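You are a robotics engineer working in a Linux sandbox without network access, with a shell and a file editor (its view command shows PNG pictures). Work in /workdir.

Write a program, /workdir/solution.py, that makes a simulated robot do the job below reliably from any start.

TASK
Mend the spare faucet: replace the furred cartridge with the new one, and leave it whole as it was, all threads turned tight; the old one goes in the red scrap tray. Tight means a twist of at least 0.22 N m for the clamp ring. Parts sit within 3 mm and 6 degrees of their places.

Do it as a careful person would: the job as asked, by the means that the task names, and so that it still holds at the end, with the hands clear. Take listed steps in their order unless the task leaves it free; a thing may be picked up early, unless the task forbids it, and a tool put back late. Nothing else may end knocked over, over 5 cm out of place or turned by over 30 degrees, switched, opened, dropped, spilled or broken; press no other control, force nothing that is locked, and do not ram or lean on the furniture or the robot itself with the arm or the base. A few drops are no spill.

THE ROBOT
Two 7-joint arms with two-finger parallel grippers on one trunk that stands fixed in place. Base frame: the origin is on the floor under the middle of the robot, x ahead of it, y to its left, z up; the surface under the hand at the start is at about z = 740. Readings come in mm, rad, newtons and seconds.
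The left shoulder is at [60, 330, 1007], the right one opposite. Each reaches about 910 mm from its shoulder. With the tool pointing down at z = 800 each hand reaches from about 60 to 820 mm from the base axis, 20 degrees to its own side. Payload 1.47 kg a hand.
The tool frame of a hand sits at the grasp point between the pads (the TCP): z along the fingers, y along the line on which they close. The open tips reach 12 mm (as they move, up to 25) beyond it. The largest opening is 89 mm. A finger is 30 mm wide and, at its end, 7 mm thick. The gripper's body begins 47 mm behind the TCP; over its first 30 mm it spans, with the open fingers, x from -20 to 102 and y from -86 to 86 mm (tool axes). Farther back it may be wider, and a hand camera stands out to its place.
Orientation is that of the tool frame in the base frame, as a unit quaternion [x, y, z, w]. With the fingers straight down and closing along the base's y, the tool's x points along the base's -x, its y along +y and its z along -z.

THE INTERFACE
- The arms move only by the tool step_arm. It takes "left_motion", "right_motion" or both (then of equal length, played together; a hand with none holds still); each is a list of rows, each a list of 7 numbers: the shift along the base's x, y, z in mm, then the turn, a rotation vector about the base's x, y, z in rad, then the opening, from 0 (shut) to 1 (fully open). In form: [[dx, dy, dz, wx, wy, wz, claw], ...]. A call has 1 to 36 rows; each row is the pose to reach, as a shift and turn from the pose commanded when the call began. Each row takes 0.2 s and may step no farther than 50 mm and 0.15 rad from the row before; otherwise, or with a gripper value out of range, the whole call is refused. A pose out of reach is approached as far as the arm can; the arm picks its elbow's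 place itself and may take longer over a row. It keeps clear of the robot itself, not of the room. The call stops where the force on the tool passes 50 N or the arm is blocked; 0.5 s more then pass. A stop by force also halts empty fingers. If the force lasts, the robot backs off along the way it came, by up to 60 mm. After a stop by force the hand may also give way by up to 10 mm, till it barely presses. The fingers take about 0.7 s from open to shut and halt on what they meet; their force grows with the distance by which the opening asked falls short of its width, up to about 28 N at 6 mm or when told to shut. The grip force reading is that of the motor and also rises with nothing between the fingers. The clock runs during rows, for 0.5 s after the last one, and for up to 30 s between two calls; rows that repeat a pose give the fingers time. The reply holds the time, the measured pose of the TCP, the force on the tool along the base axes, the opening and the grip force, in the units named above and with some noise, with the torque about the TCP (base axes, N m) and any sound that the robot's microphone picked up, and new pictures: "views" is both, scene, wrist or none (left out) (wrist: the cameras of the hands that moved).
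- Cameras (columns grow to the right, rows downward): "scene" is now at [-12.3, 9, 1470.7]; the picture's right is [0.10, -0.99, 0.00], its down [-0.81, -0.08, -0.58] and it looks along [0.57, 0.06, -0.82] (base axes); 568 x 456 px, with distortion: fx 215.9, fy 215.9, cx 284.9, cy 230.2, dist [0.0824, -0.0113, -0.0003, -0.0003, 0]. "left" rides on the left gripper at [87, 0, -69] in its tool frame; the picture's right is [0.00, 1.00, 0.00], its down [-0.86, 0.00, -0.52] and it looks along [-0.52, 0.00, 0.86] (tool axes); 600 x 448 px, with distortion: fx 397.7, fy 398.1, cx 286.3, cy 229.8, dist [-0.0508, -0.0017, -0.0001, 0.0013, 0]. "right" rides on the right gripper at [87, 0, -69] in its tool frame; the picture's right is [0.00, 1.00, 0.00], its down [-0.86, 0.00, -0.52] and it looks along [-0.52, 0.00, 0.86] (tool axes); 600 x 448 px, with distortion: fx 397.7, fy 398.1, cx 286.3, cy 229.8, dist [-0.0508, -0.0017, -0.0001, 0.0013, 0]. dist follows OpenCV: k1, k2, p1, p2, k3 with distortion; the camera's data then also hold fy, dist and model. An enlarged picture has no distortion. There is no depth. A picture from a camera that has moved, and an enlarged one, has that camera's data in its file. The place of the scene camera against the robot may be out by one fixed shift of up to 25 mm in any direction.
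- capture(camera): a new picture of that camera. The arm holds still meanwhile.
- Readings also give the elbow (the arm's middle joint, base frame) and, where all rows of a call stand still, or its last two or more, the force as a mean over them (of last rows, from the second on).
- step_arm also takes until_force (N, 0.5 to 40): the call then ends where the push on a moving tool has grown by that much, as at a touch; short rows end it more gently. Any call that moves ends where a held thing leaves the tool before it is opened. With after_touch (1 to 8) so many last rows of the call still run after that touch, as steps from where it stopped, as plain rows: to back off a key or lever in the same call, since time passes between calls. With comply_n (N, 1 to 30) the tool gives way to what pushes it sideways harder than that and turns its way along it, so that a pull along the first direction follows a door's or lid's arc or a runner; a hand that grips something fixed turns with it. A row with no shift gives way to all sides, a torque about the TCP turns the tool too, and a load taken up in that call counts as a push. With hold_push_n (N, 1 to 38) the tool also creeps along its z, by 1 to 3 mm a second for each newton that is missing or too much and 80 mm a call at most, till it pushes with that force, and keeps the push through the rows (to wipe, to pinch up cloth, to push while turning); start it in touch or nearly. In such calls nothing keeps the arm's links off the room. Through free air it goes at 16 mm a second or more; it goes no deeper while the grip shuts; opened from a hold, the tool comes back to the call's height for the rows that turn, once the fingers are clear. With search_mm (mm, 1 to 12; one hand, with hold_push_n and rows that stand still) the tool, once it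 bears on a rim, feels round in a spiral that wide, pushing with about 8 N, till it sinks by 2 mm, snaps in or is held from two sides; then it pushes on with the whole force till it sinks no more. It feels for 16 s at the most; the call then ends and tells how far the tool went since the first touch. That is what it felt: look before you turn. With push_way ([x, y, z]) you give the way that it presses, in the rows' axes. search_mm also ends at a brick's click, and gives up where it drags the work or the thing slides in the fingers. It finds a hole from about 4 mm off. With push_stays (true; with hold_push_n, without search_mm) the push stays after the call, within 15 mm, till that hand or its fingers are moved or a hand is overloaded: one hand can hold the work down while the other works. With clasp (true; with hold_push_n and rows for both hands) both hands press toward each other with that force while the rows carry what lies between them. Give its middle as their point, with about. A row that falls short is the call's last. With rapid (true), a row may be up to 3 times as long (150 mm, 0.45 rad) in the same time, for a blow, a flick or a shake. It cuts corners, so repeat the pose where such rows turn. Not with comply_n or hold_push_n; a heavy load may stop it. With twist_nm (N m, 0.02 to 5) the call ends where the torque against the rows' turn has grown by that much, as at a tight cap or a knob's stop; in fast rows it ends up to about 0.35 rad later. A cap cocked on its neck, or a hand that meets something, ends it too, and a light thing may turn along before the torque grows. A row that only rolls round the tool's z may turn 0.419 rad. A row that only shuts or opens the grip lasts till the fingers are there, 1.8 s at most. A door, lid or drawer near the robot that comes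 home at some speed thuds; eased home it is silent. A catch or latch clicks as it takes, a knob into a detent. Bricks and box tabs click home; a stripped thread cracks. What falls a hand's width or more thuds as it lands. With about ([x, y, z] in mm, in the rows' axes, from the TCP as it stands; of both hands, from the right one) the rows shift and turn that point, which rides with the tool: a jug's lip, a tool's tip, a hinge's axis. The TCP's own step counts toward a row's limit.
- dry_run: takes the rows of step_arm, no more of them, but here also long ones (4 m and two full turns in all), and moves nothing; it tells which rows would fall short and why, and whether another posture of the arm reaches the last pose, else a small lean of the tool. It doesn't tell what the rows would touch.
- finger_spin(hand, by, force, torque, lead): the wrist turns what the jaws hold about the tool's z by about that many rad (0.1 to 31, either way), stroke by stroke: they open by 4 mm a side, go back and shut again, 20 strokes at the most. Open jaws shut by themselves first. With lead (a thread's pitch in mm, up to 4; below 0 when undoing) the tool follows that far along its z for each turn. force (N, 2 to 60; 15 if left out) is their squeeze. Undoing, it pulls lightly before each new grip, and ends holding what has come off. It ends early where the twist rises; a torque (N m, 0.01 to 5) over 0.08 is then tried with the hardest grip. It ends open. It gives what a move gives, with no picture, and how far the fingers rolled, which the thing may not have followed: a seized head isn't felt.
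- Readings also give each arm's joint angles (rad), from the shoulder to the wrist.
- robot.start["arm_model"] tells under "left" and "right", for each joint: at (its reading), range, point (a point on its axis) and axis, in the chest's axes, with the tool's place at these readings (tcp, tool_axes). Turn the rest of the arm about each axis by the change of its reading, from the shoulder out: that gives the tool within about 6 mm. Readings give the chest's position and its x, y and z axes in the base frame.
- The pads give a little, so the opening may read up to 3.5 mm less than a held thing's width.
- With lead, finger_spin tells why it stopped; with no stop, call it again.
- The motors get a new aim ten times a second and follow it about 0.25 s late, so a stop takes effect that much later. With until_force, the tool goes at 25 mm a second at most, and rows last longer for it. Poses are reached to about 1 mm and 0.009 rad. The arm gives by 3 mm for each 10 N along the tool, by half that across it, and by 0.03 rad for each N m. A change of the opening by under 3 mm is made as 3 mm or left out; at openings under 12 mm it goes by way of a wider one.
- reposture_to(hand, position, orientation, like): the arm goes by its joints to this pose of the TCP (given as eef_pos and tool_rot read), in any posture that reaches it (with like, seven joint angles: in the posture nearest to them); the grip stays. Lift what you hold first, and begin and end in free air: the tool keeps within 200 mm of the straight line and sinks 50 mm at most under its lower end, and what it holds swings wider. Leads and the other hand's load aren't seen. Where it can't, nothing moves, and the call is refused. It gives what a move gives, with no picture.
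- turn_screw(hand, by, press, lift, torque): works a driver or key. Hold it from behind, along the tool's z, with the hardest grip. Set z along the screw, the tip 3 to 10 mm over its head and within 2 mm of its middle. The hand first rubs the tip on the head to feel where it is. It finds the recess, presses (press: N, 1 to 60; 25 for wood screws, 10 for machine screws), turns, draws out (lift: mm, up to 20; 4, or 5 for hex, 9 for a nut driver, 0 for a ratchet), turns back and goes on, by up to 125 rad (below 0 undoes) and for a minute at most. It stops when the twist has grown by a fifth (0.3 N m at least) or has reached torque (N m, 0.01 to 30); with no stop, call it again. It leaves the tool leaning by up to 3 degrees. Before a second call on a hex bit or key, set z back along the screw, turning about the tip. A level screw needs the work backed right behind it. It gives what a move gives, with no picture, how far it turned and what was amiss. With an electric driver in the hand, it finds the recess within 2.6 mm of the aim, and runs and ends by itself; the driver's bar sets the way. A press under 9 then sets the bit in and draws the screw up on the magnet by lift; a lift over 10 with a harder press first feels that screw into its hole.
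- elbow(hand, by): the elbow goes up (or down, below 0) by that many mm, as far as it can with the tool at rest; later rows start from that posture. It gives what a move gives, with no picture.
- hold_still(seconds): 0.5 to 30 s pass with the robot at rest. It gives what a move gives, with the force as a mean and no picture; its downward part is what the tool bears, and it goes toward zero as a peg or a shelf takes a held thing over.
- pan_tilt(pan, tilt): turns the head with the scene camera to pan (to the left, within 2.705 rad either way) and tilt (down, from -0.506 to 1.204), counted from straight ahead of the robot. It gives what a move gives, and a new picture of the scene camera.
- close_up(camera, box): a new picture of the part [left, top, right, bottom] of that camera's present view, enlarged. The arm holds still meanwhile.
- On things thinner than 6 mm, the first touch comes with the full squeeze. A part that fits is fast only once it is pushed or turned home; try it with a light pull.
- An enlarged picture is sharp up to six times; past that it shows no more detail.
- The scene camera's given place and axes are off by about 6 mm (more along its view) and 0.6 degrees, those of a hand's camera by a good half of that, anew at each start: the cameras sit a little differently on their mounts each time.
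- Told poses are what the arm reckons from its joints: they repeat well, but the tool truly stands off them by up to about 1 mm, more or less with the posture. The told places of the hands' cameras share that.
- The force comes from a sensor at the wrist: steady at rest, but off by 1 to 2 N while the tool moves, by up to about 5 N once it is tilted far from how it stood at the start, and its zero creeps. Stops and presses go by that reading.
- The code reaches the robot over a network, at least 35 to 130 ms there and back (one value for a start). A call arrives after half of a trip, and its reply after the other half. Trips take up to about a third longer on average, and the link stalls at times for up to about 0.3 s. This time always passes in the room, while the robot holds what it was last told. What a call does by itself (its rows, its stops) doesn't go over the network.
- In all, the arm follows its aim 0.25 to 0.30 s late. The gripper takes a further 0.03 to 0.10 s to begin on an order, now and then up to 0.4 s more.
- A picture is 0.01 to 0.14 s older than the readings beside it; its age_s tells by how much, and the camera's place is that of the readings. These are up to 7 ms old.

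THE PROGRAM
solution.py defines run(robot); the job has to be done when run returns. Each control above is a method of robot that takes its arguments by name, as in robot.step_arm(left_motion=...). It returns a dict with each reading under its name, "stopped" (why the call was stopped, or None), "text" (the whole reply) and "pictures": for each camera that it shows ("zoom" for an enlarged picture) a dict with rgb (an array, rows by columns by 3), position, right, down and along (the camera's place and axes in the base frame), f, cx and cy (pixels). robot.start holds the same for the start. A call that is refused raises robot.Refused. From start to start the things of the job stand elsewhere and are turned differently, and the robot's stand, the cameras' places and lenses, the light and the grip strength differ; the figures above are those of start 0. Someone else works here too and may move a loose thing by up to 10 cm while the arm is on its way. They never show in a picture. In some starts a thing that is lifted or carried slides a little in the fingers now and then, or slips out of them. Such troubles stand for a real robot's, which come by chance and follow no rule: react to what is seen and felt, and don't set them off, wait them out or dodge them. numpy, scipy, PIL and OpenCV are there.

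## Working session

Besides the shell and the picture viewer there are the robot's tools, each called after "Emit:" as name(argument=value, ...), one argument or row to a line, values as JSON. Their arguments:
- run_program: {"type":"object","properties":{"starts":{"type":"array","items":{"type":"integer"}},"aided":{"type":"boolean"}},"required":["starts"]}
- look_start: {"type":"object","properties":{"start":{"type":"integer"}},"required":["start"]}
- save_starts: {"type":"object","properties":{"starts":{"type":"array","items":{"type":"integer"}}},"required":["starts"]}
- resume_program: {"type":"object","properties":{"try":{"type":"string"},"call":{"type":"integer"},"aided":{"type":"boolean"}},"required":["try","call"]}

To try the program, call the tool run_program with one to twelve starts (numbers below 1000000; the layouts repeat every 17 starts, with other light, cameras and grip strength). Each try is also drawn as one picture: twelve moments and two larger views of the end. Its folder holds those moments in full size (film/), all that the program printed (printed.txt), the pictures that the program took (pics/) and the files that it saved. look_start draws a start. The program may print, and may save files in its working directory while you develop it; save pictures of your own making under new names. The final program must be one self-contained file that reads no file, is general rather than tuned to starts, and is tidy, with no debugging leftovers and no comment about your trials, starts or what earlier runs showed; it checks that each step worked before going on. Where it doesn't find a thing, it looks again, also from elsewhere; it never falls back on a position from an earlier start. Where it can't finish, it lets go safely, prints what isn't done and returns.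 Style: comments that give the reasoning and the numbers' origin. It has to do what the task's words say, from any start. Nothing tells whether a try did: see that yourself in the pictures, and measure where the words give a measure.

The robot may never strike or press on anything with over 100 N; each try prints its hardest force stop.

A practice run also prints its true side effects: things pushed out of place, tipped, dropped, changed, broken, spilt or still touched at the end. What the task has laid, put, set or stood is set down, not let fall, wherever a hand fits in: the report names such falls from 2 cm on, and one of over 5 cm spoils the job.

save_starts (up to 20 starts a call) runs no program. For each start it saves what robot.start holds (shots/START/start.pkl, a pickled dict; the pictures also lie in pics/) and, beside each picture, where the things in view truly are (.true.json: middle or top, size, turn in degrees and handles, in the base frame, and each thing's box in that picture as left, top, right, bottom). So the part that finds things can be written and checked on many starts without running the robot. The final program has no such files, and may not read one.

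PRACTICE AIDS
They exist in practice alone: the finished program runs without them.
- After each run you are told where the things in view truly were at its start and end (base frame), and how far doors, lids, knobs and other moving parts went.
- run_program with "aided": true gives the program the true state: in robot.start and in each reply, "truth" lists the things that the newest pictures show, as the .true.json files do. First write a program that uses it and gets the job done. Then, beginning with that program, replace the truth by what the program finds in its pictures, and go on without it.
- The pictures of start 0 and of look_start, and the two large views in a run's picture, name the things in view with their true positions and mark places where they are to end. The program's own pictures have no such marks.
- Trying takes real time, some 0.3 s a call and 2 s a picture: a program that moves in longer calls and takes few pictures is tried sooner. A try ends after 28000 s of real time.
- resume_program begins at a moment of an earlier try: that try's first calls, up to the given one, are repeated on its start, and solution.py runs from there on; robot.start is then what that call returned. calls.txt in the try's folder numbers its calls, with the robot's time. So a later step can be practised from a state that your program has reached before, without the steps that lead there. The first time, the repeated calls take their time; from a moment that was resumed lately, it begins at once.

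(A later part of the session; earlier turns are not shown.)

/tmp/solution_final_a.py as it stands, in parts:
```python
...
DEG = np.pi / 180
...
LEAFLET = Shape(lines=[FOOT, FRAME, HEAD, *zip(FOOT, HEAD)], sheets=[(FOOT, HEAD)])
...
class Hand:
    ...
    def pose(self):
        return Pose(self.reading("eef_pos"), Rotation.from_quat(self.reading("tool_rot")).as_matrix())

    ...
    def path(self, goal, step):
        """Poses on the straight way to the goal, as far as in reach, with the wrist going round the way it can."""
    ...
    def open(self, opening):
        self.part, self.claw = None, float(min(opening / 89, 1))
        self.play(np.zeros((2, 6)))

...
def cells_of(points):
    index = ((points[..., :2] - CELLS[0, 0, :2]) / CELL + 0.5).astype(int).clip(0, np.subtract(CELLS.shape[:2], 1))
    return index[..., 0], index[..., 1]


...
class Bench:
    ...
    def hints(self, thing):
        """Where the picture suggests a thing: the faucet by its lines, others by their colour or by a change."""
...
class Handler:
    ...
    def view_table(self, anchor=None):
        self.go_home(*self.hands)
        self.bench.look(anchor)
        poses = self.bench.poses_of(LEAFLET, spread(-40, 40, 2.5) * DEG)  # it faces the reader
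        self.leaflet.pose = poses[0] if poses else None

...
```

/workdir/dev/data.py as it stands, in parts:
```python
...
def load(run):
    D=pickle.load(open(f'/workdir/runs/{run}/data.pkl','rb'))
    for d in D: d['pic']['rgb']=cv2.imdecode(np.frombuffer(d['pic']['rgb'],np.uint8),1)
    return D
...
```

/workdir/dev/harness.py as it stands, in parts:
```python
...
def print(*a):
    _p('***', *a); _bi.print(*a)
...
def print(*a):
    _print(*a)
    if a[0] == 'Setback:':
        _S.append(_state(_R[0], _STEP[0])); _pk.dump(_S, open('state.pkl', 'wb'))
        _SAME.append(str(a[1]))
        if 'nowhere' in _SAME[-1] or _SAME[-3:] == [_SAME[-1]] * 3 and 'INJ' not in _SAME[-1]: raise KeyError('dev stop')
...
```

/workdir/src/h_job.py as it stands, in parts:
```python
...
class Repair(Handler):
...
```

```bash
cd /workdir; cat dev/t38.py; cat dev/vt.py; cat src/d_view.py; head -30 runs/048_start51011/calls.txt | cut -c1-220
```

```text
exec(open('/workdir/dev/vt.py').read())
import sys,json,os
R=['025_start0','037_start1','031_start2','031_start3','023_start4','037_start5','018_start6','023_start7','037_start8','035_start9','037_start10','024_start11','023_start12','035_start13','024_start14','017_start15','023_start16']
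g=[]
for run in R:
    n=int(run.split('start')[1]); st=pickle.load(open(f'/workdir/shots/{n}/start.pkl','rb'))
    class Rb: start=st
    j=Repair(Rb); T={}
    for d in pickle.load(open(f'/workdir/runs/{run}/data.pkl','rb')):
        for k,v in d['truth'].items(): T.setdefault(k,v)
    f=sorted(glob.glob(f'/workdir/runs/{run}/pics/*scene.png')); f=[x for x in f if not os.path.basename(x).startswith('000')][0]
    pic=json.load(open(f[:-4]+'.json')); pic['rgb']=cv2.imread(f)[...,::-1]
    j.bench.link=lambda *a,**k:{'pictures':{'scene':pic}}; j.go_home=lambda *a:None
    j.faucet.pose=tpose(T['spare faucet'],35); j.faucet.spot=j.faucet.pose(j.faucet.shape.middle); j.view_table(j.faucet)
    if 'new cartridge' in T: j.new.pose=tpose(T['new cartridge'])
    t=T['scrap tray']; j.tray.pose=Pose((*t['top'][:2],740),turn(t['yaw']*DEG*Z))
    b=j.bench; im=b.rgb.copy(); im[~b.table]//=3; out=[]
    for p in (j.lever,j.dome,j.ring,j.old):
        j.faucet.build(j.faucet.parts[:-1]); h=j.right; h.part=p; h.held=p.grasp().inverse
        Rr=j.axes_to_rest(h,h.usual); s=j.free_spot(h,Rr); p.pose=p.resting(Rr,s); im[cells_of(p.pose(p.shape.cloud))]=(0,255,0) if p is not j.old else (255,255,0)
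        gap=room(j.relief(CELL,without=p)<741)[cells_of(p.pose(p.shape.cloud))].min()
        out.append(f"edge {room(b.table)[cells_of(s)]:.0f} far {apart(s,j.faucet.pose.p):.0f} gap {gap:.0f}")
    print(run,out,flush=True)
    im=cv2.resize(im[::-1,::-1,::-1][:420,60:740],None,fx=.6,fy=.6,interpolation=cv2.INTER_AREA); cv2.putText(im,str(n),(4,14),0,0.5,(0,255,255)); g.append(im)
while len(g)%4: g.append(g[0]*0)
cv2.imwrite('dev/m.png',np.vstack([np.hstack(g[k:k+4]) for k in range(0,len(g),4)]))
import sys; sys.path.insert(0,'/workdir/dev')
from data import *
import glob
for f in sorted(glob.glob('/workdir/src/*.py')): exec(compile(open(f).read(),f,'exec'))
np.set_printoptions(precision=2,suppress=True,linewidth=170)
def overlay(view,shape,pose,up=1,im=None):
    if im is None:
        im=cv2.resize(view.rgb,None,fx=up,fy=up,interpolation=cv2.INTER_CUBIC).copy()
        im=(255*(im/255.)**0.75).astype(np.uint8)
    pts,px,n=view.trace(shape,pose,2.0); k=view.shows(pose(pts)); pts,px,n=pts[k],px[k],n[k]
    if len(pts):
        off,w=view.match(px,n,max(0.5*view.scale(pose.p),1.5))
        for q,o,ww in zip(px,off,w):
            good=ww>0.4 and abs(o)<max(0.35*view.scale(pose.p),0.8)
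            cv2.circle(im,tuple(np.round(((q+0.5)*up-0.5)*8).astype(int)),10,(0,255,0) if good else (255,0,0),-1,cv2.LINE_AA,3)
    return im
def tpose(t,k=0):
    a=t['yaw']*DEG; c=np.array(t['centre'],float)
    return Pose([*(c[:2]-k*level(a)[:2]),t['foot_top_z'][0]],turn(a*Z))
def mkview(d,corr=Pose()):
    v=View(d['pic'],corr); v.hide(Pose(d['p'],d['R'])(finger_cloud(round(d['w'])))); return v
RUNS=['017_start1','017_start13','017_start15']+[f'018_start{k}' for k in (0,2,5,6,8,9,10,13)]+['020_start10']
def dv(d):
    v=View(d['pic'],Pose(*d['corr'])); v.depth=d['depth'].astype(np.float32); return v
class _Rb: start=pickle.load(open('/workdir/shots/3/start.pkl','rb'))
PARTS={p.name:p for p in Repair(_Rb).things if isinstance(p,Part)}
def faucet_of(d):
    f=Faucet('faucet',BODY); f.build([PARTS[n] for n in d['parts']]); f.pose=d['faucet'] and Pose(*d['faucet']); return f

_J=Repair(_Rb); _J.bench.level=740.3
def sight(*a,**k): return _J.sight(*a,**k)


# ------------------------------------------------------------------------------------------ vision

SUNK = 8  # mm by which a line may seem to lie behind a known thing and still show, as where a part rests on it


class View:
    """A picture with its camera and its edges."""

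    def __init__(self, picture, correction=Pose()):
        self.rgb = np.ascontiguousarray(picture["rgb"])
        self.size = np.array(self.rgb.shape[1::-1])
        self.told = Pose(picture["position"], np.column_stack([picture[k] for k in ("right", "down", "along")]))
        self.camera = self.told @ correction
        self.f = np.array([picture["f"], picture.get("fy", picture["f"])])
        self.centre = np.array([picture["cx"], picture["cy"]])
        self.dist = np.array(picture.get("dist", np.zeros(5)), float)
        self.depth = np.full(self.size[::-1] // 4 + 1, 1e4, np.float32)  # of known things, per 4 x 4 pixels
        smooth = cv2.GaussianBlur(self.rgb.astype(np.float32), (0, 0), 1.0)
        gx, gy = (cv2.Sobel(smooth, cv2.CV_32F, *order, scale=1 / 8) for order in ((1, 0), (0, 1)))
        # Edge power, and edge direction as a doubled angle, since chrome may be lighter or darker than its ground.
        self.edges = np.dstack([(gx * gx + gy * gy).mean(2), (gx * gx - gy * gy).mean(2), (2 * gx * gy).mean(2)])
        # Most of a picture is smooth, so its median power is that of the grain.
        self.grain = 4 * max(float(np.median(self.edges[..., 0])), 0.1)
        self.fields = {}

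    def project(self, points):
        return self.pixels(self.camera.inverse(points))

    def pixels(self, local):
        """Where points that are given in the camera's frame show."""
        xy = local[..., :2] / np.maximum(local[..., 2:], 1)
        if self.dist.any():
            k1, k2, p1, p2, k3 = self.dist.astype(xy.dtype)
            x, y = np.moveaxis(xy.clip(-1.6, 1.6), -1, 0)
            r2 = x * x + y * y
            radial = 1 + r2 * (k1 + r2 * (k2 + r2 * k3))
            xy = np.stack([x * radial + 2 * p1 * x * y + p2 * (r2 + 2 * x * x),
                           y * radial + p1 * (r2 + 2 * y * y) + 2 * p2 * x * y], axis=-1)
        return xy * self.f.astype(xy.dtype) + self.centre.astype(xy.dtype)

    def sample(self, image, points):
        """The values of an image of this view at a 2-D array of points."""
        return cv2.remap(image, self.project(points).astype(np.float32), None, cv2.INTER_LINEAR)

    def scale(self, point):
        """Pixels per mm at this place."""
        return self.f[0] / max(self.camera.inverse(point)[2], 1)

    def cells(self, points):
        """Which points lie in the picture, with their depth cells and their depths."""
        pixels = self.project(points)
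        inside = np.all((pixels > 2) & (pixels < self.size - 3), axis=1)
        return inside, tuple((pixels[inside] / 4).astype(int).T[::-1]), self.camera.inverse(points[inside])[:, 2]

    def hide(self, cloud):
        """Notes a known thing, so that no lines are expected behind it."""
        inside, cells, depths = self.cells(cloud)
        if inside.any():
            depth = np.full_like(self.depth, 1e4)
            np.minimum.at(depth, cells, depths)
            gap = 2 * int(0.3 * self.f[0] / depths.min() + 0.7) + 1  # closes the 2 mm between the points
            self.depth = np.minimum(self.depth, cv2.erode(depth, np.ones((gap, gap), np.uint8)))

    def shows(self, points):
        """The indices of those points that lie in the picture and not behind a known thing."""
        inside, cells, depths = self.cells(points)
        return np.flatnonzero(inside)[depths < self.depth[cells] + SUNK]

    def trace(self, shape, pose, spacing):
        """The shape's lines that face the camera: points in its own frame, their pixels, and the normals there."""
        points, ways = shape.outline(pose.inverse(self.camera.p), spacing)
        pixels = self.project(pose(points))
        along = self.project(pose(points + 0.1 * ways)) - pixels
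        return points, pixels, along[:, ::-1] * (1, -1) / (np.linalg.norm(along, axis=1, keepdims=True) + 1e-9)

    def field(self, blur):
        """Edge directions, all clear edges counting the same, spread over so many pixels; then the depth."""
        blur = max(round(2 * blur), 1) / 2
        if blur not in self.fields:
            power = self.edges[..., :1]
            # Less the power round about, sharp lines are left; soft shadows and reflections drop out.
            sharp = np.maximum(1 - 0.7 * cv2.GaussianBlur(power, (0, 0), 3)[..., None] / (power + 1e-6), 0)
            ways = cv2.GaussianBlur(self.edges[..., 1:] * sharp / (power + self.grain), (0, 0), blur)
            self.fields[blur] = np.dstack([ways, self.depth.repeat(4, 0).repeat(4, 1)[:len(ways), :ways.shape[1]]])
        return self.fields[blur]

    def match(self, pixels, normals, reach):
        """For each point of a line, the offset in pixels to the best edge within reach, and that edge's clarity."""
        steps = np.arange(-np.ceil(reach) - 1, np.ceil(reach) + 1.1, 0.5)
        spots = (pixels[:, None] + steps[:, None] * normals[:, None]).astype(np.float32)
        power, cos2, sin2 = np.moveaxis(cv2.remap(self.edges, spots, None, cv2.INTER_CUBIC), -1, 0)
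        nx, ny = normals.T[..., None]
        across = cos2 * (nx * nx - ny * ny) + sin2 * 2 * nx * ny
        before, here, after, power = across[:, :-2], across[:, 1:-1], across[:, 2:], np.abs(power[:, 1:-1])
        clarity = np.where((here > before) & (here >= after) & (here > 0.6 * power), here / (power + self.grain), 0)
        offset = steps[1:-1] + 0.25 * (before - after) / np.minimum(before - 2 * here + after, -1e-9)
        best = np.argmax(clarity * np.maximum(here, 0) ** 0.15 * np.exp(-(steps[1:-1] / reach) ** 2), axis=1)
        rows = np.arange(len(pixels))
        return offset[rows, best].clip(steps[0], steps[-1]), clarity[rows, best]

    def share_of(self, hue, shape, pose):
        """How much of the shape's picture has this hue, or for None any strong colour."""
        points = pose(shape.cloud[::7])
        shown = points[self.shows(points)]
        return coloured(self.sample(self.rgb, shown[None]), hue).mean() if len(shown) else 0.0


def coloured(rgb, hue):
    """Where a picture is strongly coloured, within 6 of this hue (of 180), or in any hue for None."""
    h, s, v = np.moveaxis(cv2.cvtColor(rgb, cv2.COLOR_RGB2HSV).astype(int), -1, 0)
    strong = (s > 110) & (v > 25)  # table, plate and chrome stay below this under any light
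    return strong if hue is None else strong & (np.abs((h - hue + 90) % 180 - 90) <= 6)


def says(pixels, normals, cell):
    """Each point's direction, as a doubled angle, and its say in the judging of a pose.

    Lines that fall together in a cell of so many pixels count once, and all directions have an
    equal say; else any long straight edge would pass for a slim shape.
    """
    nx, ny = normals.T
    ways = np.c_[nx * nx - ny * ny, 2 * nx * ny]
    single = np.unique(pixels // cell, axis=0, return_index=True)[1]
    say = np.zeros(len(ways))
    say[single] = 1 / (np.maximum(ways[single] @ ways[single].T, 0) ** 4).sum(axis=1).clip(2)
    return ways, say


def scan(view, shape, pose, shifts, pitch):
    """How well the shape's lines lie on edges for each of these shifts, which are a pitch apart."""
    points, pixels, normals = view.trace(shape, pose, max(1.5, 0.7 * pitch))
    blur = min(0.55 * pitch * view.scale(pose(shape.middle)), 20)
    ways, say = says(pixels, normals, 2 * blur)
    local = np.float32(view.camera.inverse(pose(points[say > 0]))) + np.float32(shifts @ view.camera.R)[:, None]
    found = cv2.remap(view.field(blur), view.pixels(local), None, cv2.INTER_NEAREST if blur > 2 else cv2.INTER_LINEAR)
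    weights = np.float32(ways * say[:, None])[say > 0]
    agreement = found[..., 0] * weights[:, 0] + found[..., 1] * weights[:, 1]
    return (agreement * (local[..., 2] < found[..., 2] + SUNK)).sum(axis=1) / np.linalg.norm(say)


@dataclass
class Sighting:
    pose: Pose
    quality: float = 0.0  # the share of the expected lines that lie on an edge
    count: int = 0        # points on those lines

    @property
    def weight(self):
        """Evidence beyond what clutter gives by chance, which is about a fifth of the lines."""
        return (self.quality - 0.2) * np.sqrt(self.count)


def weightiest(sightings):
    return max(sightings, key=lambda sighting: sighting.weight)


def fit(view, shape, pose, shifts, spins):
    """Pulls the shape's lines onto the edges, moving it only along and about the given axes."""
    shifts, spins = np.reshape(shifts, (-1, 3)), np.reshape(spins, (-1, 3)) / 30  # a unit moves a rim by about 1 mm
    units = np.eye(len(shifts) + len(spins))

    def changed(step):
        return pose.moved(step[:len(shifts)] @ shifts, step[len(shifts):] @ spins, shape.middle)

    for reach in (2.0, 2.0, 1.4, 1.0, 0.7, 0.5):
        lines = view.trace(shape, pose, 1.5)
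        shown = view.shows(pose(lines[0]))
        if len(shown) < 30:
            return Sighting(pose)
        points, pixels, normals = (values[shown] for values in lines)
        scale = view.scale(pose(shape.middle))
        offsets, clarity = view.match(pixels, normals, max(reach * scale, 1.5))
        nudged = np.array([view.project(changed(0.1 * unit)(points)) for unit in units])
        slopes = ((nudged - pixels) * normals).sum(axis=2).T / (0.1 * scale)
        misses, step = offsets / scale, np.zeros(len(units))
        for _ in range(6):  # least squares that gives up on points which don't agree with the rest
            trust = clarity / (1 + ((misses - slopes @ step) / (0.4 * reach)) ** 2) ** 2
            step = np.linalg.solve(slopes.T * trust @ slopes + 0.2 * units, slopes.T * trust @ misses)
        pose = changed(step)
    on_edge = np.exp(-((misses - slopes @ step) / max(0.35, 0.8 / scale)) ** 4)
    say = says(pixels, normals, scale)[1]
    return Sighting(pose, float(np.average(clarity * on_edge, weights=say)), np.count_nonzero(say))


def peaks(view, shape, poses, shifts, pitch, count):
    """The best few of these poses and shifts, no two of them in the same place."""
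    scores = np.array([scan(view, shape, pose, shifts, pitch) for pose in poses])
    found = []
    while len(found) < count and scores.max(initial=0) > 0:
        which, where = np.unravel_index(scores.argmax(), scores.shape)
        found.append(poses[which].moved(shifts[where]))
        scores[:, np.linalg.norm(shifts - shifts[where], axis=1) < 2.5 * pitch] = 0
    return found


def settle(view, shape, poses, side, depth, spins):
    """Turns the best of some rough poses into a sighting.

    They may be out by so much across and along the view; with no depth given, they keep their height.
    """
    sight = poses[0](shape.middle) - view.camera.p
    frame = turn(swing(-Z, sight / np.linalg.norm(sight))) if depth else AXES
    for pitch, side, depth in ((2.0, side, depth), (0.8, 2.4, min(depth, 6))):
        across = spread(-side, side, pitch)
        shifts = grid(across, across, spread(-depth, depth, 3 * pitch)) @ frame.T
        if not shape.round:
            poses = [pose.moved(spin=a * pitch / shape.radius * Z, about=shape.middle)
                     for pose in poses for a in (-2, 0, 2)]
        poses = peaks(view, shape, poses, shifts, pitch, 1) or poses[:1]
    return fit(view, shape, poses[0], AXES if depth else (X, Y), spins)


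def camera_correction(views, poses, height):
    """How the camera truly sits against its told place, from one thing seen from several sides.

    The thing stands still at a known height, so the right correction is the one under which all
    sightings agree. Returns the correction and the misfit that is left, in mm.
    """
    seen = [view.camera.inverse @ pose for view, pose in zip(views, poses)]

    def misfit(guess):
        placed = [view.told @ Pose(guess[:3], turn(guess[3:])) @ pose for view, pose in zip(views, seen)]
        spots = np.array([pose.p for pose in placed])
        yaws = np.array([wrap(pose.yaw - placed[0].yaw) for pose in placed])
        # Scaled by what to expect: 0.4 mm and 0.3 degrees of a sighting, 3 mm and 0.3 degrees of the mount.
        return np.r_[(spots - (*spots.mean(axis=0)[:2], height)).ravel() / 0.4, (yaws - yaws.mean()) / (0.3 * DEG),
                     guess[:3] / 3, guess[3:] / (0.3 * DEG)]

    best = least_squares(misfit, np.zeros(6), x_scale=[1] * 3 + [0.005] * 3)
    return Pose(best.x[:3], turn(best.x[3:])), 0.4 * np.sqrt(np.mean(best.fun[:3 * len(views)] ** 2))
1 3.2 s step_arm
2 6.3 s step_arm
3 7.5 s pan_tilt
4 18.7 s step_arm
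5 18.8 s close_up
6 26.2 s step_arm
7 26.2 s close_up
8 34.1 s step_arm
9 35.0 s step_arm
10 35.0 s close_up
11 42.6 s step_arm
12 42.7 s close_up
13 50.4 s step_arm
14 50.5 s close_up
15 58.0 s step_arm
16 58.0 s close_up
17 63.3 s step_arm
18 66.4 s step_arm
19 66.4 s close_up
20 74.3 s step_arm
21 75.3 s step_arm
22 75.4 s close_up
23 81.4 s step_arm
24 84.5 s step_arm
25 84.5 s close_up
26 90.5 s step_arm
27 91.4 s step_arm
28 91.5 s close_up
29 97.8 s step_arm
30 97.9 s close_up
```

View /workdir/runs/048_start51011/pics/004_scene.png

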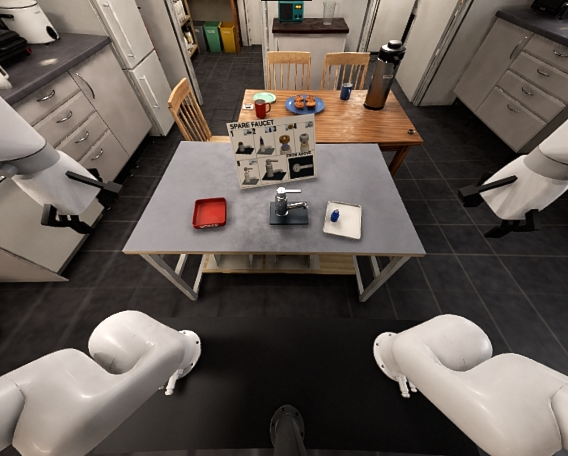

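View /workdir/runs/048_start51011/film.png

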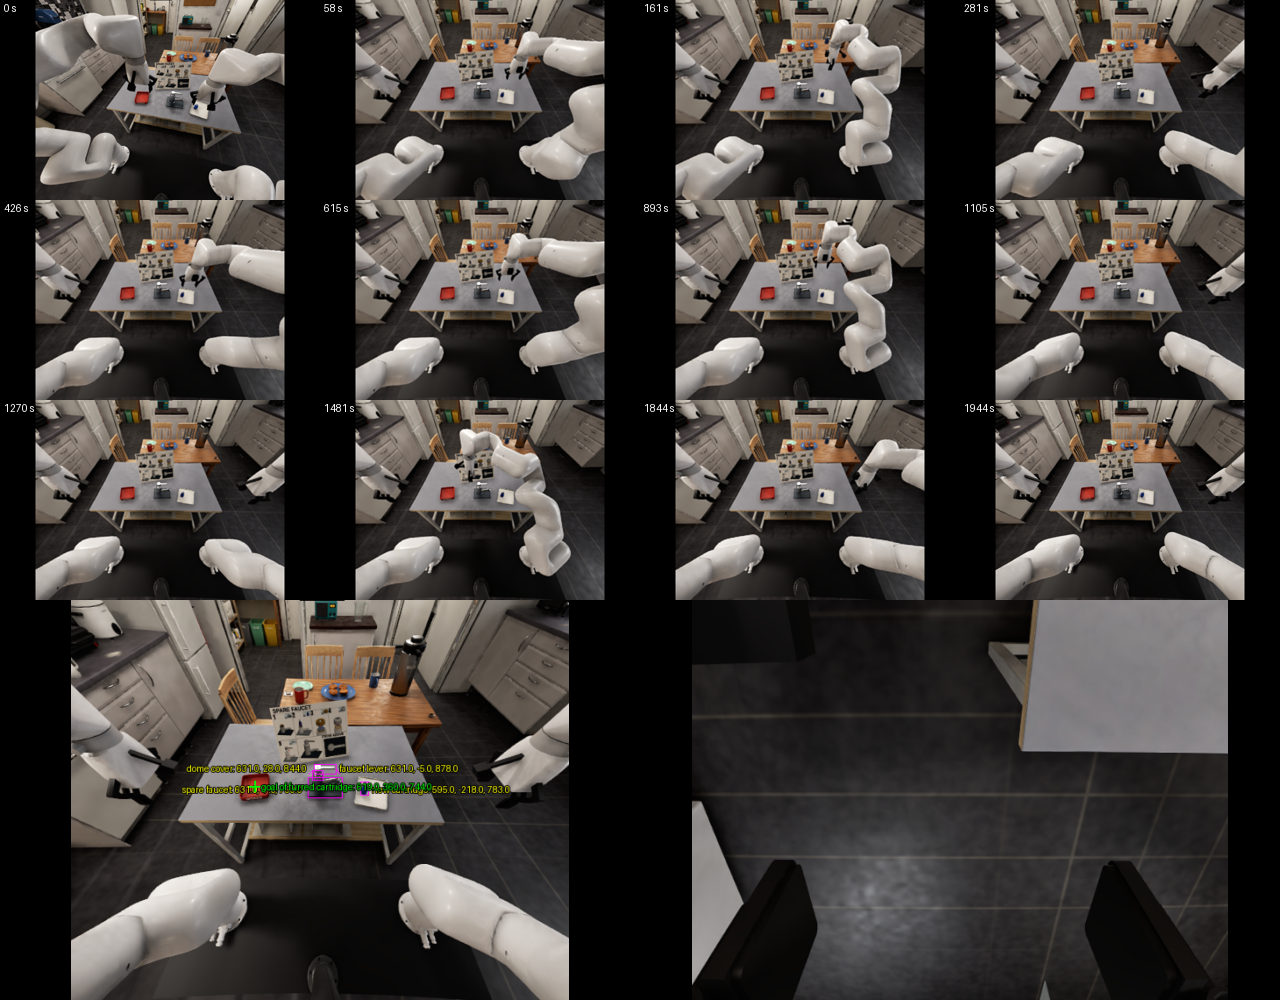

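```bash
cd /workdir; cat > dev/t43.py <<'E'
exec(open('/workdir/dev/vt.py').read())
import sys,json,os
g=[]
for run in sys.argv[1:]:
    fs=sorted(glob.glob(f'/workdir/runs/{run}/pics/*scene.png')); fs=[x for x in fs if not os.path.basename(x).startswith('000')]
    for f in fs[:2]:
        j=Repair(_Rb)
        pic=json.load(open(f[:-4]+'.json')); pic['rgb']=cv2.imread(f)[...,::-1]
        j.bench.link=lambda *a,**k:{'pictures':{'scene':pic}}; j.go_home=lambda *a:None
        j.view_table()
        b=j.bench; im=b.rgb.copy(); im[~b.table]//=3; im[b.free]=(im[b.free]*[.7,1,.7]).astype(np.uint8)
        print(f, 'leaflet',j.leaflet.pose.p,j.leaflet.pose.yaw/DEG)
        im[cells_of(j.leaflet.pose(LEAFLET.cloud))]=(255,0,255)
        for k,h in enumerate(b.hints(j.faucet)):
            print('  hint',h); cv2.putText(im,str(k),tuple(int(v) for v in cells_of(h)[::-1]),0,0.6,(255,255,0),2)
        g.append(np.ascontiguousarray(im[::-1,::-1,::-1]))
while len(g)%2: g.append(g[0]*0)
cv2.imwrite('dev/m.png',np.vstack([np.hstack(g[k:k+2]) for k in range(0,len(g),2)]))
E
python dev/t43.py 048_start51011 048_start51004; cat src/h_job.py
```

```text
/workdir/runs/048_start51011/pics/004_scene.png leaflet [526.  48. 740.] -7.499999999999999
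  hint [606.  16. 740.]
  hint [ 518. -184.  740.]
  hint [ 534. -248.  740.]
  hint [974. -88. 740.]
/workdir/runs/048_start51011/pics/127_scene.png leaflet [526.  48. 740.] -7.499999999999999
  hint [606.  16. 740.]
  hint [ 518. -184.  740.]
  hint [ 534. -248.  740.]
  hint [974. -88. 740.]
/workdir/runs/048_start51004/pics/005_scene.png leaflet [822.  -8. 740.] -25.0
  hint [598. -24. 740.]
  hint [ 934. -216.  740.]
  hint [ 998. -168.  740.]
  hint [822. -32. 740.]
/workdir/runs/048_start51004/pics/048_scene.png leaflet [822.  -8. 740.] -25.0
  hint [598. -24. 740.]
  hint [ 998. -168.  740.]
  hint [ 766. -184.  740.]
  hint [822. -32. 740.]


# ----------------------------------------------------------------------------------------- the job

class Repair(Handler):
    def __init__(self, robot):
        super().__init__(robot)
        # Seats and resting heights were measured by touch. The cartridge is held by its neck, over the bore's rim.
        cartridge = dict(shape=CARTRIDGE, rests=(ON_FOOT, ON_SIDE), width=25, tips=38, seat=66,
                         handles=[(0, 0, 17), (0, 0, 4), (0, 0, 53)])
        any_way = (ON_FOOT, ON_TOP, ON_SIDE)
        self.old = Part("furred cartridge", hue=BRASS, taker="left", **cartridge)
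        self.new = Part("new cartridge", hue=BLUE, **cartridge)
        self.ring = Part("clamp ring", RING, BRASS, any_way, width=47, seat=90, proud=4, pitch=1.5,
                         handles=[(0, 0, 8)])
        self.dome = Part("dome cover", DOME, None, any_way, width=54, seat=88, proud=1.5, press=31,
                         handles=[(0, 0, 10)])
        self.lever = Part("lever", LEVER, None, LEVER_RESTS, width=38, seat=124, proud=1, press=0,
                          handles=[(56, 0, 22), (0, 0, 14), (38, 0, 22), (76, 0, 22)])
        self.tray = Thing("scrap tray", TRAY, RED)
        self.things += [self.old, self.new, self.ring, self.dome, self.lever, self.tray]
        self.faucet.build([self.old, self.ring, self.dome, self.lever])

    def steps(self):
        parts = (self.lever, self.dome, self.ring)
        return ([("find the faucet", self.survey),
                 ("find the scrap tray", partial(self.find, self.tray, self.left)),
                 ("find the new cartridge", partial(self.find, self.new, self.right))]
                + [(f"take off the {part.name}", partial(self.take_off, part)) for part in (*parts, self.old)]
                + [("put the furred cartridge in the scrap tray", self.scrap)]
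                + [(f"fit the {part.name}", partial(self.mount, part)) for part in (self.new, *parts[::-1])]
                + [("see that the furred cartridge is still in the tray", self.scrap),
                   ("take the hands away", partial(self.go_home, *self.hands))])

    def insist(self, step):
        """Every step begins by looking at how things stand, so after a setback it can simply be begun again."""
        for self.setbacks in range(7):
            try:
                if self.setbacks:
                    self.link("hold_still", seconds=2)  # what has fallen comes to rest
                    self.regroup()
                step()
                return True
            except Exception as setback:  # of any kind, as a useless picture may leave nothing to compute with
                print("Setback:", setback)
        return False

    def let_go(self):
        """Leaves the hands empty and clear; if no place is found for a part, it is set down where it is."""
        if not self.insist(self.regroup):
            for hand in self.hands:
                with suppress(Setback):
                    if hand.part:
                        hand.feel(hand.pose.at_height(self.bench.level))
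                    hand.open(hand.opening + SPARE)
                    hand.back_off()

    # ---- getting to know the place

    def survey(self):
        self.view_table()
        self.find(self.faucet, self.right)
        self.touch_table()
        self.calibrate_right()
        self.find(self.faucet, self.right)
        self.calibrate_left()
        self.view_table(anchor=self.faucet)

    def touch_table(self):
        hand, bench = self.right, self.bench
        spots = bench.places(bench.free, 10)
        gaps = np.minimum(room(bench.free), room(self.relief(CELL) < bench.level + 50) - 70)[cells_of(spots)]
        spot = spots[np.argmax(np.minimum(gaps, 80) - np.maximum(hand.overreach(spots) + 50, 0)
                               - 0.05 * apart(spots, self.faucet.spot) + self.whim(len(spots)))]
        goal = Pose(spot + tip_reach(0) * Z, facing(hand.usual))
        self.travel(hand, goal.moved(30 * Z))
        hand.open(0)
        if not hand.feel(goal.moved(-25 * Z)):
            raise Setback("the table isn't where it was expected")
        # The arm gives by 0.3 mm for each newton.
        bench.level = hand.pose.p[2] - tip_reach(0) + 0.3 * hand.reading("ft_force")[2]
        self.faucet.pose = self.faucet.pose.at_height(bench.level)

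    def sight_lever(self, hand, pose):
        """The lever on the faucet, as an uncalibrated camera sees it from this pose of the hand."""
        self.hover(hand, pose)
        lever = self.faucet.pose.moved(self.lever.seat * Z)
        view = self.look(hand, self.faucet, lever(LEVER.middle), 65)
        sighting = settle(view, LEVER, [lever], 2 * hand.doubt, hand.doubt + 4, Z)
        if not self.lever.is_in(view, sighting):
            raise Setback("the lever isn't on the faucet where it was seen")
        return view, sighting.pose

    def calibrate_right(self):
        """Views from opposite sides show the camera's shift, views from near and far its turn."""
        hand, top = self.right, self.faucet.pose(self.faucet.shape.cloud[:, 2].max() * Z)
        views = [(0, (0, 0, 60)), (0, (50, 20, 150)), (np.pi, (-40, 25, 150)), (np.pi, (0, 0, 60))]
        seen = [self.sight_lever(hand, Pose(top + shift, facing(hand.usual + about))) for about, shift in views]
        correction, misfit = camera_correction(*zip(*seen), self.bench.level + self.lever.seat)
        if misfit > 0.7:  # a sighting is good to 0.4 mm
            raise Setback("the views of the lever don't agree")
        hand.correction, hand.doubt = correction, 0

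    def calibrate_left(self):
        """The left hand needs less precision; one look at the lever, whose place is now known, will do."""
        hand, lever = self.left, self.faucet.pose((self.lever.seat * Z))
        view, seen = self.sight_lever(hand, Pose(lever + (-20, 90, 100), facing(-hand.usual)))
        hand.correction, hand.doubt = hand.correction.moved((lever - seen.p) @ view.told.R), 0

    # ---- taking apart

    def regrip(self, ring, centre, wrist):
        """Takes the ring afresh, about its axis, with the last joint at this angle."""
        hand = self.right
        hand.open(ring.width + 17)
        hand.spin(hand.wrist - wrist)
        hand.move(Pose(centre, facing(hand.heading)))
        hand.grip(ring.width)

    def unscrew(self, ring):
        """Turns the gripped ring in strokes over the wrist's range until a light pull lifts it."""
        hand, rise = self.right, ring.pitch * 4.9 / (2 * np.pi)
        for _ in range(8):  # the thread has about three turns, which take four strokes
            if not hand.move(hand.pose.moved(8 * Z), 1, until_force=5):
                ring.pose = ring.pose.moved(8 * Z)
                return
            self.regrip(ring, ring.pose(ring.grasp().p), 2.4)
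            if hand.spin(4.9, rise, 0.3, twist_nm=0.9):
                raise Setback("the clamp ring doesn't turn")
            ring.pose = ring.pose.moved(rise * Z)
        raise Setback("the clamp ring doesn't come off")

    def take(self, hand, part):
        """Finds a part and takes it up, with this hand if it reaches. Returns the hand that has it."""
        self.find(part, hand)
        hand = self.nearer(hand, part.pose(part.shape.middle))
        self.grip(hand, part)
        if part.pitch and self.faucet.seats(part):
            self.unscrew(part)
        self.lift(hand, part)
        return hand

    def take_off(self, part):
        if part in self.faucet.parts:
            self.find(self.faucet, self.right)
            self.faucet.build(self.faucet.parts[:-1])
            part.pose = self.faucet.pose.moved(part.seat * Z)
        self.set_down(self.take(self.right, part))

    def fetch(self, hand, part, suits):
        """Ends with the part in this hand in a way that suits; each round that doesn't leaves it better placed."""
        for _ in range(5):
            holder = self.take(hand, part)
            if holder is hand and suits():
                return
            if holder is hand and (hand.pose @ hand.held).tilt > np.pi / 4 and self.hand_over():
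                holder = self.left
            self.set_down(holder)
        raise Setback(f"no good hold was found on the {part.name}")

    def scrapped(self):
        """Looks whether the furred cartridge is in the tray, nearer to its floor than to its 30 mm rim."""
        self.find(self.tray, self.left)
        self.find(self.old, self.left)
        x, y, z = self.tray.pose.inverse(self.old.pose(CARTRIDGE.cloud)).T
        return abs(x.mean()) < 60 and abs(y.mean()) < 70 and z.min() < 15

    def scrap(self):
        if not self.scrapped():
            self.fetch(self.left, self.old, lambda: True)
            self.set_down(self.left, self.tray.pose(4 * Z))
            if not self.scrapped():
                raise Setback("the furred cartridge isn't in the tray")

    # ---- building up

    def holds_well(self):
        """Whether the right hand has its part about in the grasp by which it is mounted."""
        hand = self.right
        grasp = hand.held.inverse
        straight = hand.part.shape.round or abs(attitude(grasp.R)[0]) < 20 * DEG
        return straight and grasp.R[2, 2] < -np.cos(12 * DEG) and apart(grasp(15 * Z), (0, 0)) < 8

    def insert(self, part):
        """Lowers the held part onto its seat and lets go of it."""
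        hand, faucet = self.right, self.faucet
        self.travel(hand, hand.pose)
        self.find(faucet, hand)
        seat = faucet.pose((part.seat + part.proud) * Z)
        goal, seen = self.bring(hand, lambda: Pose(seat, self.axes_to_rest(hand, faucet.pose.yaw)))
        if not seen or not self.holds_well():
            raise Setback(f"the {part.name} has shifted in the fingers")
        self.link.snapped = False
        if not hand.feel(goal.moved(-6 * Z)):
            raise Setback(f"the {part.name} met no seat")
        # Heights are seen to 2 mm. The clearances are 0.5 to 1.5 mm, and a rim holds a part up by 5 mm or more.
        if hand.pose.p[2] > goal.p[2] + 3.5:
            hand.play(np.zeros((3, 6)), hold_push_n=8, search_mm=3, push_way=[0, 0, -1])
        if hand.pose.p[2] > goal.p[2] + 3.5:
            raise Setback(f"the {part.name} doesn't go down to its seat")
        part.pose = hand.pose @ hand.held
        hand.open(part.width + SPARE)

    def tighten(self, ring):
        """Screws the ring down until the twist rises, then by small steps to well over the 0.22 N m asked for."""
        hand = self.right
        centre = self.faucet.pose((ring.seat + ring.proud) * Z) + ring.grasp().p
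        drop = ring.pitch * 4.4 / (2 * np.pi)
        for stroke in range(9):
            self.regrip(ring, centre - min(stroke * drop, ring.proud - 1) * Z, -2.4)
            if hand.spin(-4.4, -drop - 1, 0.2, twist_nm=0.15):  # 1 mm more presses it into the thread with 3 N
                firm = 0
                for _ in range(12):
                    hand.spin(-0.04)
                    firm += hand.reading("torque")[2] > 0.38  # a reading is good to 0.1, so two are wanted
                    if firm == 2:
                        hand.open(ring.width + 17)
                        return
        raise Setback("the clamp ring doesn't get tight")

    def press(self, part):
        """Presses a part home with the finger tips on its top, as it would slide through a grip."""
        hand = self.right
        top = part.seat + part.proud + part.shape.cloud[:, 2].max()
        goal = Pose(self.faucet.pose((top + tip_reach(part.press)) * Z), facing(hand.heading))
        hand.move(goal.moved(8 * Z), 10)
        hand.open(part.press)
        if not hand.feel(goal.moved(-8 * Z)):
            raise Setback(f"the {part.name} isn't there to be pressed")
        for force in (26, 32):  # push fits take up to 24 N
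            if not self.link.snapped:
                hand.play(np.zeros((10, 6)), hold_push_n=force)
        hand.back_off()
        if not self.link.snapped:
            raise Setback(f"the {part.name} wasn't heard to snap on")

    def inspect(self, part):
        """Checks a part against its seat, with some margin to the 6 degrees that are allowed."""
        part.pose = seat = self.faucet.pose.moved(part.seat * Z)
        self.find(part, self.right)
        off = seat.inverse @ part.pose
        if np.linalg.norm(off.p) > 3 or off.tilt > 5 * DEG or not part.shape.round and abs(off.yaw) > 3.5 * DEG:
            raise Setback(f"the {part.name} doesn't sit right")

    def mount(self, part):
        self.fetch(self.right, part, self.holds_well)
        self.insert(part)
        if part.pitch:
            self.tighten(part)
        if part.press is not None:
            self.press(part)
        self.inspect(part)
        self.faucet.build(self.faucet.parts + [part])


def run(robot):
    repair = Repair(robot)
    steps = repair.steps()
    while steps and repair.insist(steps[0][1]):
        del steps[0]
    if steps:
        repair.let_go()
        print("Not done:", "; ".join(name for name, _ in steps))
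```

View /workdir/dev/m.png

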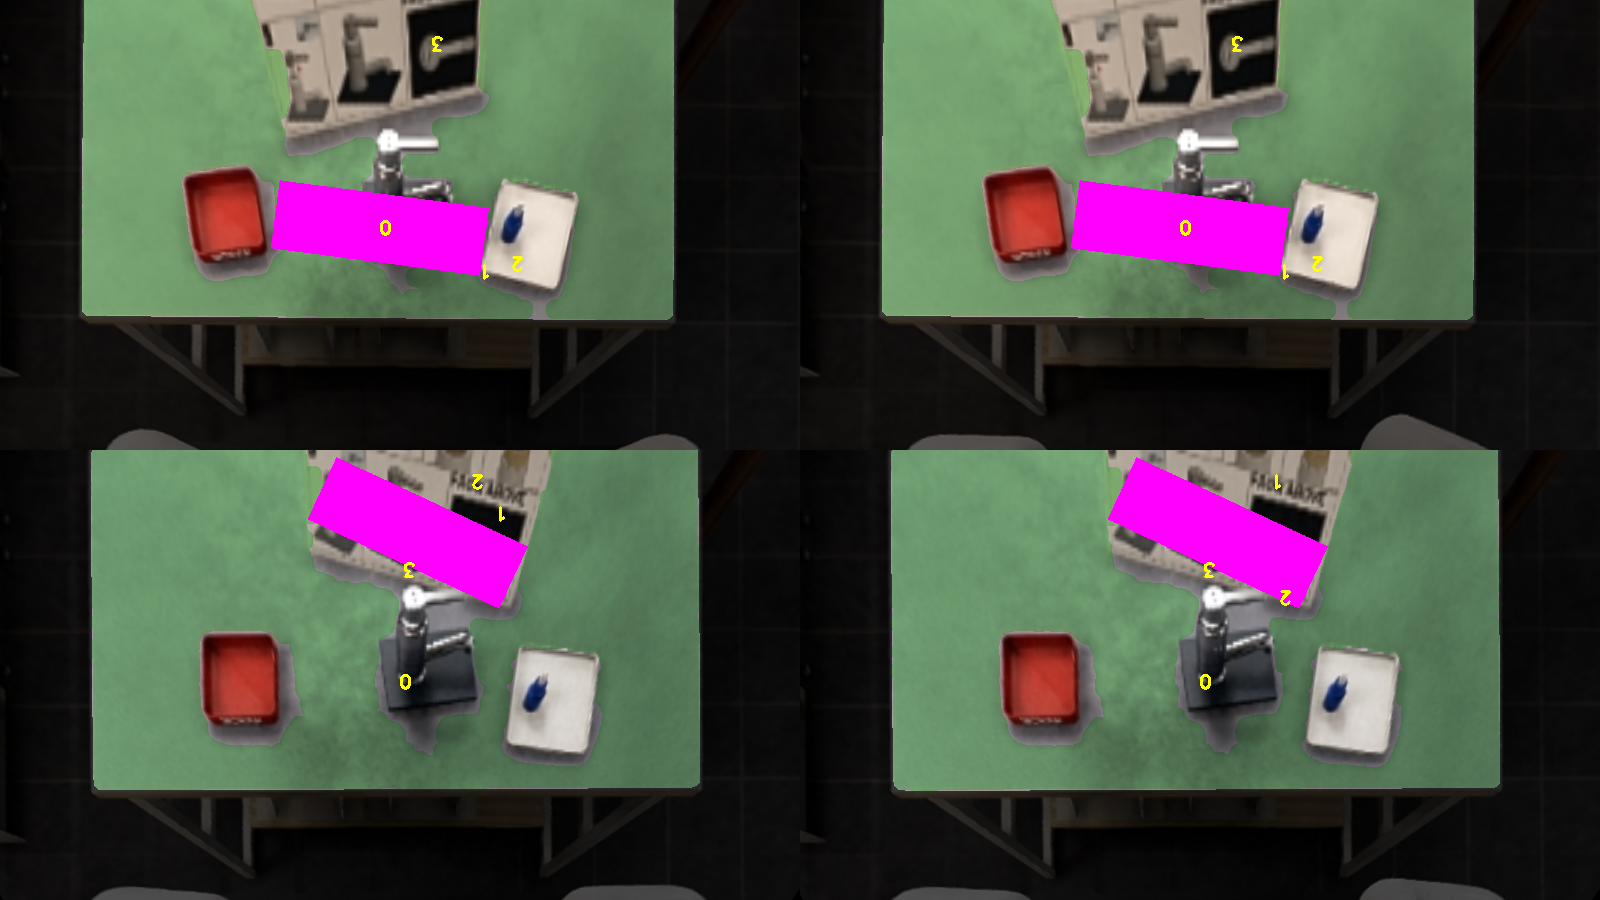

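```bash
cd /workdir; grep -n -B3 -A8 "LEAFLET" src/b_shape.py; cat runs/048_start51004/printed.txt; sed -n 30,110p runs/048_start51004/calls.txt | tr '\n' ';'; echo; ls runs/048_start51004/pics/*.png | head -40 | xargs -n1 basename | tr '\n' ' '; cat dev/t42.py
```

```text
135-             lines=rectangle(-70, 70, 80, 30, corner=14))
136-# The leaflet is an A3 card that leans back by 27 degrees; the frame of its print shows just over its foot.
137-FOOT, FRAME, HEAD = (((x, -210, z), (x, 210, z)) for x, z in ((0, 0), (6, 12), (135, 265)))
138:LEAFLET = Shape(lines=[FOOT, FRAME, HEAD, *zip(FOOT, HEAD)], sheets=[(FOOT, HEAD)])
139-
140-
141-def tip_reach(opening):
142-    """How far the finger tips stand beyond the TCP; measured by touch, as they shut along arcs."""
143-    return np.interp(opening, (0, 12, 26, 38, 46, 54, 70, 89), (24.3, 25.3, 25, 24.5, 23.4, 22.3, 18.7, 12.2))
144-
145-
146-@lru_cache(maxsize=None)
Setback: something is in the way under the lever
Setback: something is in the way under the lever
Setback: something is in the way under the lever
Setback: something is in the way under the lever
30 68.7 s close_up;31 72.9 s step_arm;32 77.6 s step_arm;33 78.9 s step_arm;34 79.0 s close_up;35 83.9 s step_arm;36 85.2 s step_arm;37 86.3 s pan_tilt;38 92.5 s step_arm;39 92.7 s close_up;40 94.3 s close_up;41 97.0 s step_arm;42 97.1 s close_up;43 98.8 s step_arm;44 101.2 s step_arm;45 104.8 s step_arm;46 104.9 s close_up;47 107.4 s step_arm;48 107.5 s close_up;49 111.0 s close_up;50 112.9 s step_arm;51 113.0 s close_up;52 114.5 s step_arm;53 116.6 s step_arm;54 116.7 s close_up;55 118.3 s step_arm;56 118.5 s close_up;57 120.6 s step_arm;58 122.1 s step_arm;59 123.0 s step_arm;60 124.7 s step_arm;61 126.6 s step_arm;62 128.5 s step_arm;63 132.5 s step_arm;64 137.3 s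 step_arm;65 139.9 s hold_still;66 143.2 s step_arm;67 144.5 s step_arm;68 150.4 s step_arm;69 155.2 s step_arm;70 157.9 s hold_still;71 161.0 s step_arm;72 162.3 s step_arm;73 168.8 s step_arm;74 173.7 s step_arm;75 176.3 s hold_still;76 179.6 s step_arm;77 181.9 s step_arm;78 184.0 s step_arm;79 186.7 s hold_still;80 189.8 s step_arm;81 191.5 s step_arm;82 193.0 s step_arm;83 193.2 s close_up;84 195.7 s step_arm;85 197.0 s step_arm;86 197.9 s step_arm;87 200.9 s step_arm;88 202.2 s step_arm;89 203.7 s step_arm;90 205.7 s step_arm;91 207.3 s step_arm;92 208.5 s pan_tilt;93 212.1 s step_arm;94 213.6 s step_arm;95 215.3 s step_arm;96 217.0 s step_arm;97 217.2 s close_up;98 219.5 s step_arm;99 221.0 s step_arm;100 225.3 s step_arm;101 227.0 s step_arm;102 228.9 s step_arm;103 230.2 s step_arm;104 233.5 s step_arm;105 234.4 s step_arm;106 234.5 s close_up;107 236.8 s step_arm;108 237.7 s step_arm;109 243.7 s step_arm;110 244.9 s step_arm;
000_left.png 000_right.png 000_scene.png 005_scene.png 008_zoom.png 009_zoom.png 012_zoom.png 025_zoom.png 027_zoom.png 031_zoom.png 033_zoom.png 037_zoom.png 038_zoom.png 044_zoom.png 048_scene.png 051_zoom.png 052_zoom.png 054_zoom.png 060_zoom.png 062_zoom.png 063_zoom.png 066_zoom.png 069_zoom.png 072_zoom.png 106_zoom.png 117_scene.png 122_zoom.png 133_zoom.png 145_zoom.png 147_zoom.png 158_zoom.png 169_zoom.png 171_zoom.png 209_zoom.png 219_zoom.png 221_zoom.png 231_zoom.png 241_zoom.png 245_zoom.png 247_zoom.png # the last close-up before each pause of a setback (hold_still), and the next few after it
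import sys,glob,json,cv2,numpy as np
rows=[]
for run in sys.argv[1:]:
    fs=sorted(glob.glob(f'{run}/pics/*zoom*.png'))
    calls=[l.split() for l in open(f'{run}/calls.txt') if l[0].isdigit()]
    cu=[(int(c[0]),float(c[1])) for c in calls if c[-1]=='close_up']
    for c in calls:
        if c[-1]=='hold_still':
            k=max(i for i,(n,t) in enumerate(cu) if n<int(c[0])); ims=[]
            for i in range(k,min(k+7,len(fs))):
                im=(255*(cv2.resize(cv2.imread(fs[i]),(272,204),interpolation=cv2.INTER_AREA)/255.)**0.75).astype(np.uint8)
                J=json.load(open(fs[i][:-4]+'.json'))
                cv2.putText(im,f"{run.split('start')[1]} t{cu[i][1]:.0f} {np.round(J['position']).astype(int)}",(3,14),0,0.42,(0,255,255)); ims.append(im)
            rows.append(np.hstack(ims+[ims[0]*0]*(7-len(ims))))
cv2.imwrite('dev/m.png',np.vstack(rows))
```

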